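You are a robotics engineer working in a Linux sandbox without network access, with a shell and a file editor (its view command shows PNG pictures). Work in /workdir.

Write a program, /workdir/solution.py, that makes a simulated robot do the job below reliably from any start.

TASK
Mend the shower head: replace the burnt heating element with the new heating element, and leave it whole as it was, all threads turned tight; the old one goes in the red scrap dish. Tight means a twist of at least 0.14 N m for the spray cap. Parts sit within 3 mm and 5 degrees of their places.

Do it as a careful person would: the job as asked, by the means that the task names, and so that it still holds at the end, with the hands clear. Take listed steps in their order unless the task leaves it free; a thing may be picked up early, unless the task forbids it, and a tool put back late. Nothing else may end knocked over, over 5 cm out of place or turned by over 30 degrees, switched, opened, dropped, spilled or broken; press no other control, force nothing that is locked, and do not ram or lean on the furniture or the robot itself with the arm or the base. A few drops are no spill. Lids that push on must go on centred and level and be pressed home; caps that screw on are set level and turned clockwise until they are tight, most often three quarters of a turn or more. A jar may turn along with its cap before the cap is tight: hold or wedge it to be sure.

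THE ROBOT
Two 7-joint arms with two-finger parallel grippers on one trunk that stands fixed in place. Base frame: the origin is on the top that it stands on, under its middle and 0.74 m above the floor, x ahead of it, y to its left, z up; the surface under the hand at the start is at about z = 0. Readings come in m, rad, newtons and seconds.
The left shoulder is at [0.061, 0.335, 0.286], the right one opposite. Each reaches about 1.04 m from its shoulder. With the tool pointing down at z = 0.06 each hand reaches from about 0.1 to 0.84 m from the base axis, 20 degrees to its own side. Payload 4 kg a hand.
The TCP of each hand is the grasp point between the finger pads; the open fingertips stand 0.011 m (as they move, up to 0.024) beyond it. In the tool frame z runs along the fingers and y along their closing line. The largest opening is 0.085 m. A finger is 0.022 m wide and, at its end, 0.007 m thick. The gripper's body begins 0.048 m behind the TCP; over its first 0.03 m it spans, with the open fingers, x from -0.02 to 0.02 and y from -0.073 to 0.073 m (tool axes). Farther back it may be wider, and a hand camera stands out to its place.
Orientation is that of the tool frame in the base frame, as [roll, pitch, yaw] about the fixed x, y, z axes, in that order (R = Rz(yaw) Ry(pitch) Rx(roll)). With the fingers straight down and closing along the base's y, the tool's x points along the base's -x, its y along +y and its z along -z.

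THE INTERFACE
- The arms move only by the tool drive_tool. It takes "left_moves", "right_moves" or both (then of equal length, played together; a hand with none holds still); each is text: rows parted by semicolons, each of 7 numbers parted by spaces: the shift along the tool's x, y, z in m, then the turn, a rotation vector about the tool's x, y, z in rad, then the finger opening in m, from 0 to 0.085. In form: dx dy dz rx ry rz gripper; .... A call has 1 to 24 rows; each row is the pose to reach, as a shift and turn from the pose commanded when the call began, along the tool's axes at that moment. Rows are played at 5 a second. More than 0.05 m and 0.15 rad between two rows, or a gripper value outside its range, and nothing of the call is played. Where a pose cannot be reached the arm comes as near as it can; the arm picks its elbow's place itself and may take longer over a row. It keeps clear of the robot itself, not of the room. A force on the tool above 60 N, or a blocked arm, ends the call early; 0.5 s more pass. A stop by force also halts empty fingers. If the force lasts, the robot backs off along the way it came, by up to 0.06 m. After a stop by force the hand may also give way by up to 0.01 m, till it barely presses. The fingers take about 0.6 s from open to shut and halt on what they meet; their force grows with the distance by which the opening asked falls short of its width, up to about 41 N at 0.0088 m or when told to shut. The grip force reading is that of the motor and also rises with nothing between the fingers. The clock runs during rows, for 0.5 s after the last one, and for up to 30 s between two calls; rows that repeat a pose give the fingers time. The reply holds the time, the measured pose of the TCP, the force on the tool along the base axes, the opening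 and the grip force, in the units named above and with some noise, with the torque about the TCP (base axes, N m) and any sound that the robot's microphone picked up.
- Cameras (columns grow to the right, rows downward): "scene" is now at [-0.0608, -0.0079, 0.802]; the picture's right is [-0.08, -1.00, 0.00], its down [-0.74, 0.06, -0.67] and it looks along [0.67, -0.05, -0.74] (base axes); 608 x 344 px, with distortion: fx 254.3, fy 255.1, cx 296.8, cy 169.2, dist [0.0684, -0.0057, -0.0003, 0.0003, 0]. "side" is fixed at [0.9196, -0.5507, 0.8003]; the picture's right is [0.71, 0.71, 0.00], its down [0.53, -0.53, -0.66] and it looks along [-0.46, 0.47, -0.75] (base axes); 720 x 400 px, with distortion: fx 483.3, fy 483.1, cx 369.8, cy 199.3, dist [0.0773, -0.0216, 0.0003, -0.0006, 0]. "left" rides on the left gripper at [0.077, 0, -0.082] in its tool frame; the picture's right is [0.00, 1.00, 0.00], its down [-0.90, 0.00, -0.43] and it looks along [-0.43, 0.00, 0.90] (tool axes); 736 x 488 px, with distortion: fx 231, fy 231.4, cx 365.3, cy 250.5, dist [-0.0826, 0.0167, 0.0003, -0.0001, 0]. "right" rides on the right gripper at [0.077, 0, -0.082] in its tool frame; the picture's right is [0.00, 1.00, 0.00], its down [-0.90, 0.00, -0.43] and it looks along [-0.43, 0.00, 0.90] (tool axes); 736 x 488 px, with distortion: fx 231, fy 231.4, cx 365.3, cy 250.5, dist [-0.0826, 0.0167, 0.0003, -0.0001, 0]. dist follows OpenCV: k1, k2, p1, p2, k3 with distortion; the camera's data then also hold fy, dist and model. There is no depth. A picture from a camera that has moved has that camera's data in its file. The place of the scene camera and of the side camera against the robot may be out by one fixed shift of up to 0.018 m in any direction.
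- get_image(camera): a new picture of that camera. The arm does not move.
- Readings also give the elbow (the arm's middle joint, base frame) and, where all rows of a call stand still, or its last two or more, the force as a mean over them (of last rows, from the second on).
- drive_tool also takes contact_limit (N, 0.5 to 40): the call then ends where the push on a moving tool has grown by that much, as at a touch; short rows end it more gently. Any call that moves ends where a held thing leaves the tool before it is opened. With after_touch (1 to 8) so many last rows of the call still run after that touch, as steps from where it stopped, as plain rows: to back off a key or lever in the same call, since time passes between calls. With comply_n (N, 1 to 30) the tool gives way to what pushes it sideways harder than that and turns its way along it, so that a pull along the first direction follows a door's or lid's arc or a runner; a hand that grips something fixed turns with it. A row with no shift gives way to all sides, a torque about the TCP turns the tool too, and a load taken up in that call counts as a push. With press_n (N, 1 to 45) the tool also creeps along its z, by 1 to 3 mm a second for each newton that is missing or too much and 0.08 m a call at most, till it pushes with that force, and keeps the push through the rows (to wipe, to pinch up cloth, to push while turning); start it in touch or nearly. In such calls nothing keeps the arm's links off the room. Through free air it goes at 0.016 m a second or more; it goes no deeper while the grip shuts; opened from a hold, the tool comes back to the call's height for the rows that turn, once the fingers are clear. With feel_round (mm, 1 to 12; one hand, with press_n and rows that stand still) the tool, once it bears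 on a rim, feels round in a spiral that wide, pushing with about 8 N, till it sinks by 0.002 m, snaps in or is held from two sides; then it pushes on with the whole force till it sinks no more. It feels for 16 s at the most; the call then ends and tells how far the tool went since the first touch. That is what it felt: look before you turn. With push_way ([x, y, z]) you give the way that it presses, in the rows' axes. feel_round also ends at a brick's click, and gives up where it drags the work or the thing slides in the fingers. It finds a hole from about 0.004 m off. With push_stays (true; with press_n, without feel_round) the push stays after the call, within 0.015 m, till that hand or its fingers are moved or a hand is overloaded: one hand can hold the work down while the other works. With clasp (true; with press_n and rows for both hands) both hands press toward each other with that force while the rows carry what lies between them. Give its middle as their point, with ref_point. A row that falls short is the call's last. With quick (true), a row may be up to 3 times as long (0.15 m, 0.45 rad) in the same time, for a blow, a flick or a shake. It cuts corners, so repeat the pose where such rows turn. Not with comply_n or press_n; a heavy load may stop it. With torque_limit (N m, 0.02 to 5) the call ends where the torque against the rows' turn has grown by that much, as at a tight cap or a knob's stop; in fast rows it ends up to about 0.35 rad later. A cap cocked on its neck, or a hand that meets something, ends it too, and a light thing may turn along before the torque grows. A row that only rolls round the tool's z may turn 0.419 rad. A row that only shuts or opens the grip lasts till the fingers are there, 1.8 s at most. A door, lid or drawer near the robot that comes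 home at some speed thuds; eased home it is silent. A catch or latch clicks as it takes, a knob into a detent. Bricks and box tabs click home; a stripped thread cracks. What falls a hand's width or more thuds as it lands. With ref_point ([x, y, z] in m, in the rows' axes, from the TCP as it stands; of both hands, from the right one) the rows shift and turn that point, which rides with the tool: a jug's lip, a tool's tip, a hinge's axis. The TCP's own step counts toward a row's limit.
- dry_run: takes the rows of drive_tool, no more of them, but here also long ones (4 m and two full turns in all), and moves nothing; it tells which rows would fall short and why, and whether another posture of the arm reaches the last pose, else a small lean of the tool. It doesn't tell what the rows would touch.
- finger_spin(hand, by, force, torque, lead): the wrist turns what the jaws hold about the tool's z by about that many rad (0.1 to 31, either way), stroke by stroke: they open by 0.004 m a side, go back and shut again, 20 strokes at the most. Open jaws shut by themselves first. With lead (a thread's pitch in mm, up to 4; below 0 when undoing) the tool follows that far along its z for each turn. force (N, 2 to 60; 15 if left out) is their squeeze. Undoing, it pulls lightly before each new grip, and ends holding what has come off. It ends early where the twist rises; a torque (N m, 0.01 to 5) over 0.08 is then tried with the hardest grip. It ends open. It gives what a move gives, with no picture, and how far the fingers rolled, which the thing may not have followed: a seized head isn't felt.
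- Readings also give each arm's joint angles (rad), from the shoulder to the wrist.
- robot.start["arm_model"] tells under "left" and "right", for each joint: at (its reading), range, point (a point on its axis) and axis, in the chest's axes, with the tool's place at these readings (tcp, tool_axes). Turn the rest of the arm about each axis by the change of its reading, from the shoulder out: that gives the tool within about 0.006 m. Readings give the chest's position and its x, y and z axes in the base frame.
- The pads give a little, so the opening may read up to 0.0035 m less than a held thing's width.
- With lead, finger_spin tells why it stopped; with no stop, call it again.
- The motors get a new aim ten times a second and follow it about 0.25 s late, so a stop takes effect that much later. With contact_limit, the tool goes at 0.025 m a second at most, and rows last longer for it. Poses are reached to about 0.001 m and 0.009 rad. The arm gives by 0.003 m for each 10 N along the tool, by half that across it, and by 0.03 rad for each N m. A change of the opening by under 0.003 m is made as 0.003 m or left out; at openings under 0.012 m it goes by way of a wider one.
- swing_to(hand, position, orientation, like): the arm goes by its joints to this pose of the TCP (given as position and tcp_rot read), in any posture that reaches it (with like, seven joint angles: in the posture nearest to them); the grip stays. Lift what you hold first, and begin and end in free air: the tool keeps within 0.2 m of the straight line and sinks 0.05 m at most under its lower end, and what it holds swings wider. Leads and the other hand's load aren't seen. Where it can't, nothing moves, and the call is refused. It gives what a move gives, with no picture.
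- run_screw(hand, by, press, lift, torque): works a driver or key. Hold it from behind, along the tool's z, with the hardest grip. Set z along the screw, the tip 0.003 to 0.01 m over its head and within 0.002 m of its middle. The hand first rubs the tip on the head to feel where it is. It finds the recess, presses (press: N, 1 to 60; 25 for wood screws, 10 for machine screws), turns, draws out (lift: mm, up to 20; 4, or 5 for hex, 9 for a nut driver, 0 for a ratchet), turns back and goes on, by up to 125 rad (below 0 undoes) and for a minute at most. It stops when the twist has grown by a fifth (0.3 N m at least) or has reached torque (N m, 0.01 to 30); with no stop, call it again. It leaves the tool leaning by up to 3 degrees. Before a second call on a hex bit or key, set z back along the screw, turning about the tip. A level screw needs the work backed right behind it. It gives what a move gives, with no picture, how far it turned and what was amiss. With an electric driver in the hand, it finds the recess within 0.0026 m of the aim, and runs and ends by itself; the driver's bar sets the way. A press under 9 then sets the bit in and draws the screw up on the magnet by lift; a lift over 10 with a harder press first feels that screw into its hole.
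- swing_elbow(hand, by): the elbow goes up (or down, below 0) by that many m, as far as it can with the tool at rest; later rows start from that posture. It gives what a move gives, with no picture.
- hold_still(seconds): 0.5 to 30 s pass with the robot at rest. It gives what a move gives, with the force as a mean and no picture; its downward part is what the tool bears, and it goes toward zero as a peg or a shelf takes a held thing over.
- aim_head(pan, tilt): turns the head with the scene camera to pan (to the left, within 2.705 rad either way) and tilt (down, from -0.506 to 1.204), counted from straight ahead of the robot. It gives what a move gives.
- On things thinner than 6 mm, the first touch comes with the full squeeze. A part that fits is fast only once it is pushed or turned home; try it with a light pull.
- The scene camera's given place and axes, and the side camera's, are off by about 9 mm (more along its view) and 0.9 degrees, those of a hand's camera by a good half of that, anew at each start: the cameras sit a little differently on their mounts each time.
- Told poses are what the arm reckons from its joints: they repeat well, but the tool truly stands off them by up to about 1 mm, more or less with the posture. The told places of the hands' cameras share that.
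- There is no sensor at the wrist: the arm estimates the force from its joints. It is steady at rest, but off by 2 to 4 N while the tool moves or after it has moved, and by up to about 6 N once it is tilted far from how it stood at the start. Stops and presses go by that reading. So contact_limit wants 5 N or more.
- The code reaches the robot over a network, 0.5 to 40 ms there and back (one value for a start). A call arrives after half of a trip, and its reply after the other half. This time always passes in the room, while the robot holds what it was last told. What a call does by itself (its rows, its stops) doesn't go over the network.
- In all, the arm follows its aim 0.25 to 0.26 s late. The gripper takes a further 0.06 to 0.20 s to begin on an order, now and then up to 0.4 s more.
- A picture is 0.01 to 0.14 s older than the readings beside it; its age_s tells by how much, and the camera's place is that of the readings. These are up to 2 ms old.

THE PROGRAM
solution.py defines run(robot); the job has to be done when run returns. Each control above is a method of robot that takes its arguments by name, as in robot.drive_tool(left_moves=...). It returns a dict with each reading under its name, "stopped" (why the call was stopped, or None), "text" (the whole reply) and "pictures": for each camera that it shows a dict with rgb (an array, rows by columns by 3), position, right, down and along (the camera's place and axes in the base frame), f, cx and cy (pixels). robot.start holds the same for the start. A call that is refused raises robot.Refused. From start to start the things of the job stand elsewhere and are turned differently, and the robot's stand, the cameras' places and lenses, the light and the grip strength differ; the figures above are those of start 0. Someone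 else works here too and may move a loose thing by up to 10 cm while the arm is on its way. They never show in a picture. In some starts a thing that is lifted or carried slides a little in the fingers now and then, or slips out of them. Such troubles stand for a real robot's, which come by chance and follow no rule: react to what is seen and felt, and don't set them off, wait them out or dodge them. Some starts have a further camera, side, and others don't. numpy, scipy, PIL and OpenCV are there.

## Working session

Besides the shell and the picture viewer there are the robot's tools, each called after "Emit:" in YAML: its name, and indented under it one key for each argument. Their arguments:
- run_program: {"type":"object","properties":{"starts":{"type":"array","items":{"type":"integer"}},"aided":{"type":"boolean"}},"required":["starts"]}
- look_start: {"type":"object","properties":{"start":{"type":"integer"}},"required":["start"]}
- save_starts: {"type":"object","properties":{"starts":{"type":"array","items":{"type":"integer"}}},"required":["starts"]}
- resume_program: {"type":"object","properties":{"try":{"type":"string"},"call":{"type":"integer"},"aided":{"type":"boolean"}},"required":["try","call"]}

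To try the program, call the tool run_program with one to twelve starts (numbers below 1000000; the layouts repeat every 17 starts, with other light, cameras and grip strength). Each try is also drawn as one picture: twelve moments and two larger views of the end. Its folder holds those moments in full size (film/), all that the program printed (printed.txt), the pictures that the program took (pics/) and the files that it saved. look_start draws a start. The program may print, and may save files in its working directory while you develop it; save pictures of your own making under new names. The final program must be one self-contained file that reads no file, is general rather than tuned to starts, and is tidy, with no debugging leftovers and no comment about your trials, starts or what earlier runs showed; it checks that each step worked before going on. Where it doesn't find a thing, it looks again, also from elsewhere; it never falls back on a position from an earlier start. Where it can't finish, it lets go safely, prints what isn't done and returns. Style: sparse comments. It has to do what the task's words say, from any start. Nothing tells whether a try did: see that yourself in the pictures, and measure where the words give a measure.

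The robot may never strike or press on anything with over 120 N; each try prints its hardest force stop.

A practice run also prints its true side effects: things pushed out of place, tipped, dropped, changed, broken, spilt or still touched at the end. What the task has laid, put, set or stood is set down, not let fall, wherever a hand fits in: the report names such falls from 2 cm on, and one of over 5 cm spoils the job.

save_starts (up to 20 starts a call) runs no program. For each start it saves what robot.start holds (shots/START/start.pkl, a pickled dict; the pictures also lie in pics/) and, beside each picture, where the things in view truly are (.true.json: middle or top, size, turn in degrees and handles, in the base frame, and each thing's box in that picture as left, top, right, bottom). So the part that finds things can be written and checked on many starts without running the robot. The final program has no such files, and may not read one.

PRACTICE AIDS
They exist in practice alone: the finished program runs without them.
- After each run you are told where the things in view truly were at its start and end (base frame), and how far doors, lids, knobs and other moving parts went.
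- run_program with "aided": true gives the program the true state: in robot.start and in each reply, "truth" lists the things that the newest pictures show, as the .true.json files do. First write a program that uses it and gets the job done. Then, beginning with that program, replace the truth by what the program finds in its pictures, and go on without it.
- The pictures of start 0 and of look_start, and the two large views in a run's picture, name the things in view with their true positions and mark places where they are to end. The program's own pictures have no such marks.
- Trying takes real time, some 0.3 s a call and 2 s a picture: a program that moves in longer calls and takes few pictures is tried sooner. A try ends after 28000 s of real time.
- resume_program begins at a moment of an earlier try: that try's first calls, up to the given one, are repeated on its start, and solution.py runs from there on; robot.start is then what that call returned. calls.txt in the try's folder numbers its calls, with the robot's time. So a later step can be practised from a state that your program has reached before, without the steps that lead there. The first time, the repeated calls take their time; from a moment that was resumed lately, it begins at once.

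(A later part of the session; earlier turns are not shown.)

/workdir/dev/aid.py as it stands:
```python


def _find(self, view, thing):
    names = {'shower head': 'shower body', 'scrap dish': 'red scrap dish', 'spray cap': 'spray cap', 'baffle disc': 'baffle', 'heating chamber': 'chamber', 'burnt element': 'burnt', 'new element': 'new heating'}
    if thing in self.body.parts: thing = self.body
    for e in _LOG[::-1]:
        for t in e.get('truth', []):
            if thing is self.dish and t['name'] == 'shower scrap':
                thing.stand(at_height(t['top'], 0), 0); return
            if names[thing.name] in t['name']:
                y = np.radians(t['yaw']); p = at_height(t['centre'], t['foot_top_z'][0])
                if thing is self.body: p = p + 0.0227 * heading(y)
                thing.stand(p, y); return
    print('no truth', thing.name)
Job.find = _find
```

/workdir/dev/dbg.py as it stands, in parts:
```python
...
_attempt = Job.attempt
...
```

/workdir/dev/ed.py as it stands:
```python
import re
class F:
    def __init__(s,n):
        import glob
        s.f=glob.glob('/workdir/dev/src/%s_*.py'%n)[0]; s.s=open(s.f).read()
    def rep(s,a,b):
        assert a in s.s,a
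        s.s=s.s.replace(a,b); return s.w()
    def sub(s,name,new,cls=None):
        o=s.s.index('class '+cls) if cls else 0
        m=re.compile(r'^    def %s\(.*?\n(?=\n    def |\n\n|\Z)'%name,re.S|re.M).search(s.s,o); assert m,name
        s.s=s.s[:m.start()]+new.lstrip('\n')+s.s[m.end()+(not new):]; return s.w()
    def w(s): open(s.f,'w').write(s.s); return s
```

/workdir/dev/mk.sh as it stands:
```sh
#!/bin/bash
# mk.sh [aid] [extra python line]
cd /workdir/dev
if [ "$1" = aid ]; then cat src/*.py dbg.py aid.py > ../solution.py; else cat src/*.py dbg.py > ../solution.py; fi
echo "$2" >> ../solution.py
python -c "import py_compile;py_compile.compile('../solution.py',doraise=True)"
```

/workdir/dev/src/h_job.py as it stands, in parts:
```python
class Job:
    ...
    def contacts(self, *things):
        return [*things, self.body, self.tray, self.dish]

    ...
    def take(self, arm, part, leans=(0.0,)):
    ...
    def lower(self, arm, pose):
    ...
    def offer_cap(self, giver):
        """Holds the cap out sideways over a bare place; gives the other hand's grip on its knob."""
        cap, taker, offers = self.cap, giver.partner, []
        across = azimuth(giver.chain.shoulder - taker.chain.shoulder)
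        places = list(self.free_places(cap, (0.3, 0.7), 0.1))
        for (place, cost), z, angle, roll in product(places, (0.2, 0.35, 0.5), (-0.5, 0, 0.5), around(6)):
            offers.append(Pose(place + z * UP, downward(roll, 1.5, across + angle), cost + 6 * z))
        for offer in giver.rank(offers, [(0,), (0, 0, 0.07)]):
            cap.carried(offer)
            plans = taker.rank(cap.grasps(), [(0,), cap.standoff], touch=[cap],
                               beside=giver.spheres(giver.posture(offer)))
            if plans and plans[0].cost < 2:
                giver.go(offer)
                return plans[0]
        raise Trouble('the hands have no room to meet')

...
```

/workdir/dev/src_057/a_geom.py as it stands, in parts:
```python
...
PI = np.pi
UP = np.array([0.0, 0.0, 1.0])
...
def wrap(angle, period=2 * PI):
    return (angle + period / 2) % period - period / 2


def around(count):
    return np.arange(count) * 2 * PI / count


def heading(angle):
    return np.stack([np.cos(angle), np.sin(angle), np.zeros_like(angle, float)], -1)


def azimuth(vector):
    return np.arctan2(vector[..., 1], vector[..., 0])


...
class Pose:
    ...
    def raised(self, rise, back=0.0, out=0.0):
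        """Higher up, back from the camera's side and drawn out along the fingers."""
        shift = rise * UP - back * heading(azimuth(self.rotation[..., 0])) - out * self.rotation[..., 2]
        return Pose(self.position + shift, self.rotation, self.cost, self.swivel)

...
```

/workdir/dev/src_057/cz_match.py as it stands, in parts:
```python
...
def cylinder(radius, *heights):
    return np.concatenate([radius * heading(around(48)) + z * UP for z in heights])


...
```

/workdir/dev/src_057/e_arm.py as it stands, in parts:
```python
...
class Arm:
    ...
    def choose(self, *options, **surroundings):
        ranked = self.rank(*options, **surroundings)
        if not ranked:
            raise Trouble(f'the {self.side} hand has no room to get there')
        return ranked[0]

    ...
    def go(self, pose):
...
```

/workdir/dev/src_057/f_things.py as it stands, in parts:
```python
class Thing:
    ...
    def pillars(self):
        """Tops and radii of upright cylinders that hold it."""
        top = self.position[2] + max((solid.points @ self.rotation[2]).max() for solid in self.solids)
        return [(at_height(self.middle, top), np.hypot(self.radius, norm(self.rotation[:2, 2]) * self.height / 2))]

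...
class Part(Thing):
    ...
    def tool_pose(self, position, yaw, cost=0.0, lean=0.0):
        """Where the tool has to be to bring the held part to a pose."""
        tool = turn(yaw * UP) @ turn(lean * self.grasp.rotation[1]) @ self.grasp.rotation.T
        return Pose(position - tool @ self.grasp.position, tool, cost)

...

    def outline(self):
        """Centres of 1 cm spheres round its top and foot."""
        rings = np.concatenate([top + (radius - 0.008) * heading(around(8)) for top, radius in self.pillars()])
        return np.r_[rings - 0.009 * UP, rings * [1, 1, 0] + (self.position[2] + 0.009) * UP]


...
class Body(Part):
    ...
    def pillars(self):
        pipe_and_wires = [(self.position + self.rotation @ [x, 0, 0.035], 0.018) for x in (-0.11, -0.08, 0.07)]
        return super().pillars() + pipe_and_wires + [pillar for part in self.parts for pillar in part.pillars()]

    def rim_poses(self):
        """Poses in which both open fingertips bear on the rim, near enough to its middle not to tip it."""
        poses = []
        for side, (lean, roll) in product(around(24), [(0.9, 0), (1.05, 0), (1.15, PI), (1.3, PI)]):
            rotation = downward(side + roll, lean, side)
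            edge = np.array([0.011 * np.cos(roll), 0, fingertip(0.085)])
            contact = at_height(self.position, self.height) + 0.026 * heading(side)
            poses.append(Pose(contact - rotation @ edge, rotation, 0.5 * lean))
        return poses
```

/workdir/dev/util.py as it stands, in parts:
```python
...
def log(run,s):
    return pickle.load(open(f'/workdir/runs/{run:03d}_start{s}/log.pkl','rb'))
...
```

```bash
cd /workdir/dev && cat >> dbg.py <<'E'

def _steep(job):
    arm, cap, body = job.main, job.cap, job.body
    job.take(arm, cap, [0.98])
    poses = []
    for a, lean in product(around(16), (0.98, -0.98)):
        axis = cap.tool_pose(np.zeros(3), a, 0, lean).rotation @ cap.grasp.rotation[:, 2]
        if abs(wrap(azimuth(axis) - body.yaw, PI)) > 0.9:
            p = cap.tool_pose(body.position + 0.052 * heading(azimuth(axis)) + 0.05 * UP, a, 0, lean)
            p.cost = 5 * (1 + p.rotation[2, 2]); poses.append(p)
    pose = arm.choose(poses, [(0,), (0.06,)], touch=job.contacts(cap))
    arm.go(pose.raised(0.06)); job.lower(arm, pose)
    print('leant', len(_LOG), cap.position, cap.askew)
    _attempt(job, job.recover)
    print('recovered', len(_LOG), cap.position, cap.askew)
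E
./mk.sh x "_RESUME=('058_start191',6);_STAGE=_steep;_STOP=6"
```

```text
(no output)
```

Emit:
resume_program:
  try: "058_start191"
  call: 143
  aided: true

```text
start 191: the program ran to its end; ended at 384 s after 60 calls; force stops 0; side effects: none; picture: runs/059_start191/film.png
truly, at the start (base frame, m): shower body middle [0.611, -0.252, 0.033], turned -39.0 degrees; new heating element middle [0.872, -0.235, 0.026], turned 29.0 degrees; spray cap middle [0.629, -0.266, 0.084], turned -39.0 degrees; shower scrap top [0.428, -0.21, 0.004], turned 8.0 degrees; shower leaflet middle [0.672, 0.142, 0.133], turned -8.0 degrees; red scrap dish middle [0.428, -0.21, 0.013], turned 8.0 degrees
truly, at the end (base frame, m): shower body middle [0.54, -0.298, 0.033], turned 34.0 degrees; baffle disc middle [0.669, -0.287, 0.008], turned 40.0 degrees; new heating element middle [0.705, -0.224, 0.022], turned 90.0 degrees; heating chamber middle [0.559, -0.285, 0.065], turned 34.0 degrees; spray cap middle [0.675, -0.104, 0.028], turned -160.0 degrees; shower scrap top [0.41, -0.196, 0.004], turned 10.0 degrees; shower leaflet middle [0.672, 0.142, 0.133], turned -8.0 degrees; small green tray middle [0.872, -0.235, 0.006], turned 29.0 degrees; red scrap dish middle [0.41, -0.196, 0.013], turned 10.0 degrees; yellow t-shirt middle [1.1, -0.088, 0.022], its own corners (two of the hem, then the upper outer ends) [[1.123, -0.139, 0.003], [1.094, -0.084, 0.002], [1.162, -0.056, 0.001], [0.985, -0.132, 0.002]], the middle of its top edge [1.065, -0.043, 0.002], 22% lying open
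truly, parts that move: kitchen light switch slides from 0 (shut) to 4 (open) mm: -0 at the start, -0 to -0 on the way, -0 at the end
leant 22 [ 0.5094 -0.2654  0.    ] True
  locate 36 spray cap [ 0.5145 -0.2725  0.0495] [-0.8081  0.2295  0.5425] 0.79
recovered 60 [ 0.6753 -0.1043  0.    ] False
cpu 61
```

```bash
cd /workdir/dev && ./mk.sh x "_RESUME=('058_start191',4);_STAGE=_lost('body');_STOP=4"
```

```text
(no output)
```

Emit:
resume_program:
  try: "058_start191"
  call: 79
  aided: true

```text
start 191: the program ran to its end; ended at 158 s after 10 calls; force stops 0; side effects: none; picture: runs/060_start191/film.png
truly, at the start (base frame, m): shower body middle [0.611, -0.252, 0.033], turned -39.0 degrees; new heating element middle [0.872, -0.235, 0.026], turned 29.0 degrees; spray cap middle [0.629, -0.266, 0.084], turned -39.0 degrees; shower scrap top [0.428, -0.21, 0.004], turned 8.0 degrees; shower leaflet middle [0.672, 0.142, 0.133], turned -8.0 degrees; red scrap dish middle [0.428, -0.21, 0.013], turned 8.0 degrees
truly, at the end (base frame, m): shower body middle [0.534, -0.294, 0.033], turned 21.0 degrees; new heating element middle [0.872, -0.235, 0.026], turned 29.0 degrees; spray cap middle [0.555, -0.285, 0.084], turned 21.0 degrees; shower scrap top [0.428, -0.21, 0.004], turned 8.0 degrees; red scrap dish middle [0.428, -0.21, 0.013], turned 8.0 degrees; small green tray middle [0.872, -0.235, 0.006], turned 29.0 degrees
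truly, parts that move: kitchen light switch slides from 0 (shut) to 4 (open) mm: -0 at the start, -0 to -0 on the way, -0 at the end
cpu 1
```

```bash
cd /workdir/dev && cat > t51.py <<'E'
from util import *
import sys
S,L=log(*map(int,sys.argv[1:3]));last={}
for k,e in enumerate(L,1):
    t=[(x['name'][:6],x['centre'],x.get('tilt')) for x in e['truth'] if x['name'][:3] in('baf','red') or x['name'][:3]=='spr' and 17<k<50]
    t=[x for x in t if last.get(x[0])!=x];last.update({x[0]:x for x in t})
    if t: print(k,e['who'][-4:-1],np.round(e['right_force']),t)
E
python t51.py 59 191 | cut -c1-190 | head -20
```

```text
1 ['take', 'grip'] [ 1.  2. -1.] [('red sc', [0.428, -0.21, 0.013], 0)]
18 ['go', 'move'] [ 0.  1. -1.] [('spray ', [0.486, -0.258, 0.125], 56)]
19 ['lower', 'move'] [-1. -2. -1.] [('spray ', [0.488, -0.258, 0.078], 60), ('red sc', [0.42, -0.204, 0.013], 0)]
20 ['lower', 'touch_down', 'move'] [-1. -1.  2.] [('spray ', [0.488, -0.258, 0.066], 61), ('red sc', [0.41, -0.196, 0.013], 0)]
21 ['lower', 'release', 'grip'] [-0. -1.  1.] [('spray ', [0.491, -0.266, 0.065], 57)]
28 ['search', 'inspect', 'look'] [ 3. -1. -1.] [('baffle', [0.557, -0.284, 0.092], 0)]
49 ['take', 'close_on', 'grip'] [-1.  1. -1.] [('baffle', [0.557, -0.285, 0.092], 0)]
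56 ['park', 'set_down', 'look'] [-0.  0. -0.] [('baffle', [0.669, -0.287, 0.008], 0)]
```

```bash
cd /workdir/dev && python - <<'E'
from ed import *
f=F('f')
f.sub('outline','''
    def outline(self):
        """Centres of 1 cm spheres round its top and foot."""
        return self.position + cylinder(self.radius - 0.008, 0.009, self.height - 0.009)[::6] @ self.rotation.T
''','Part')
f.rep('''    def rim_poses(self):''','''    def outline(self):
        rings = np.concatenate([top + (radius - 0.008) * heading(around(8)) for top, radius in self.pillars()])
        return np.r_[rings - 0.009 * UP, rings * [1, 1, 0] + (self.position[2] + 0.009) * UP]

    def rim_poses(self):''')
F('h').rep("plans[0].cost < 2:","plans[0].cost < 2.8:")
E
python unused.py | head -1; grep -n -A4 "def outline" src/f_things.py | cut -c1-80; ./mk.sh x "_RESUME=('058_start191',6);_STAGE=_steep;_STOP=6"
```

```text
unused ['_', 'run']
144:    def outline(self):
145-        """Centres of 1 cm spheres round its top and foot."""
146-        return self.position + cylinder(self.radius - 0.008, 0.009, self.hei
147-
148-
--
314:    def outline(self):
315-        rings = np.concatenate([top + (radius - 0.008) * heading(around(8)) 
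316-        return np.r_[rings - 0.009 * UP, rings * [1, 1, 0] + (self.position[
317-
318-    def rim_poses(self):
```

Emit:
resume_program:
  try: "058_start191"
  call: 143
  aided: true

```text
start 191: the program ran to its end; ended at 386 s after 61 calls; force stops 0; side effects: none; picture: runs/061_start191/film.png
truly, at the start (base frame, m): shower body middle [0.611, -0.252, 0.033], turned -39.0 degrees; new heating element middle [0.872, -0.235, 0.026], turned 29.0 degrees; spray cap middle [0.629, -0.266, 0.084], turned -39.0 degrees; shower scrap top [0.428, -0.21, 0.004], turned 8.0 degrees; shower leaflet middle [0.672, 0.142, 0.133], turned -8.0 degrees; red scrap dish middle [0.428, -0.21, 0.013], turned 8.0 degrees
truly, at the end (base frame, m): shower body middle [0.538, -0.298, 0.033], turned 35.0 degrees; baffle disc middle [0.557, -0.285, 0.092], turned 34.0 degrees; new heating element middle [0.705, -0.224, 0.022], turned 90.0 degrees; heating chamber middle [0.556, -0.285, 0.065], turned 35.0 degrees; spray cap middle [0.675, -0.105, 0.028], turned -143.0 degrees; shower scrap top [0.413, -0.197, 0.004], turned 11.0 degrees; shower leaflet middle [0.672, 0.142, 0.133], turned -8.0 degrees; small green tray middle [0.872, -0.235, 0.006], turned 29.0 degrees; red scrap dish middle [0.413, -0.197, 0.013], turned 11.0 degrees; yellow t-shirt middle [1.1, -0.088, 0.022], its own corners (two of the hem, then the upper outer ends) [[1.123, -0.139, 0.003], [1.094, -0.084, 0.002], [1.162, -0.056, 0.001], [0.985, -0.132, 0.002]], the middle of its top edge [1.065, -0.043, 0.002], 22% lying open
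leant 22 [ 0.5088 -0.2665  0.    ] True
  locate 36 spray cap [ 0.517  -0.2737  0.0499] [-0.8211  0.2124  0.5298] 0.57
recovered 61 [ 0.6754 -0.1049  0.    ] False
cpu 65
```

```bash
cd /workdir/dev && ./mk.sh x "_RESUME=('054_start195',5);_STAGE=_lost('cap');_STOP=6"
```

```text
(no output)
```

Emit:
resume_program:
  try: "054_start195"
  call: 130
  aided: true

```text
start 195: the program ran to its end; ended at 464 s after 111 calls; force stops 0; side effects: none; picture: runs/062_start195/film.png
truly, at the start (base frame, m): shower body middle [0.617, -0.266, 0.033], turned -40.0 degrees; new heating element middle [0.829, -0.216, 0.026], turned 9.0 degrees; spray cap middle [0.634, -0.281, 0.084], turned -40.0 degrees; shower scrap top [0.426, -0.194, 0.004], turned 4.0 degrees; shower leaflet middle [0.654, 0.193, 0.133], turned 18.0 degrees; red scrap dish middle [0.426, -0.194, 0.013], turned 4.0 degrees
truly, at the end (base frame, m): shower body middle [0.537, -0.293, 0.033], turned 28.0 degrees; baffle disc middle [0.557, -0.283, 0.092], turned 27.0 degrees; new heating element middle [0.607, -0.144, 0.008], turned -48.0 degrees; heating chamber middle [0.557, -0.282, 0.065], turned 28.0 degrees; spray cap middle [0.45, -0.042, 0.028], turned 114.0 degrees; shower scrap top [0.417, -0.193, 0.004], turned 8.0 degrees; red scrap dish middle [0.417, -0.193, 0.013], turned 8.0 degrees; shower leaflet middle [0.654, 0.193, 0.133], turned 18.0 degrees; small green tray middle [0.829, -0.216, 0.006], turned 9.0 degrees
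  locate 12 spray cap [ 0.5874 -0.2615  0.071 ] [ 0.0545 -0.7174  0.6945] 0.03
  locate 20 spray cap [ 0.4486 -0.1898  0.0862] [ 0.0367 -0.3968  0.9172] 0.06
  locate 27 spray cap [ 0.5456 -0.1438  0.057 ] [ 0.012  -0.03   -0.9995] 0.74
   > 57 close_on/move/order right hand out of reach, approached as far as the arm can: row 1 (row 1: joint 4 at its end (1 is at the shoulder); short by 0.006 m and 0.0
  T@77 recover/turn_over/park/set_down/lower
Trouble: something lies under the spray cap.
cpu 127
```

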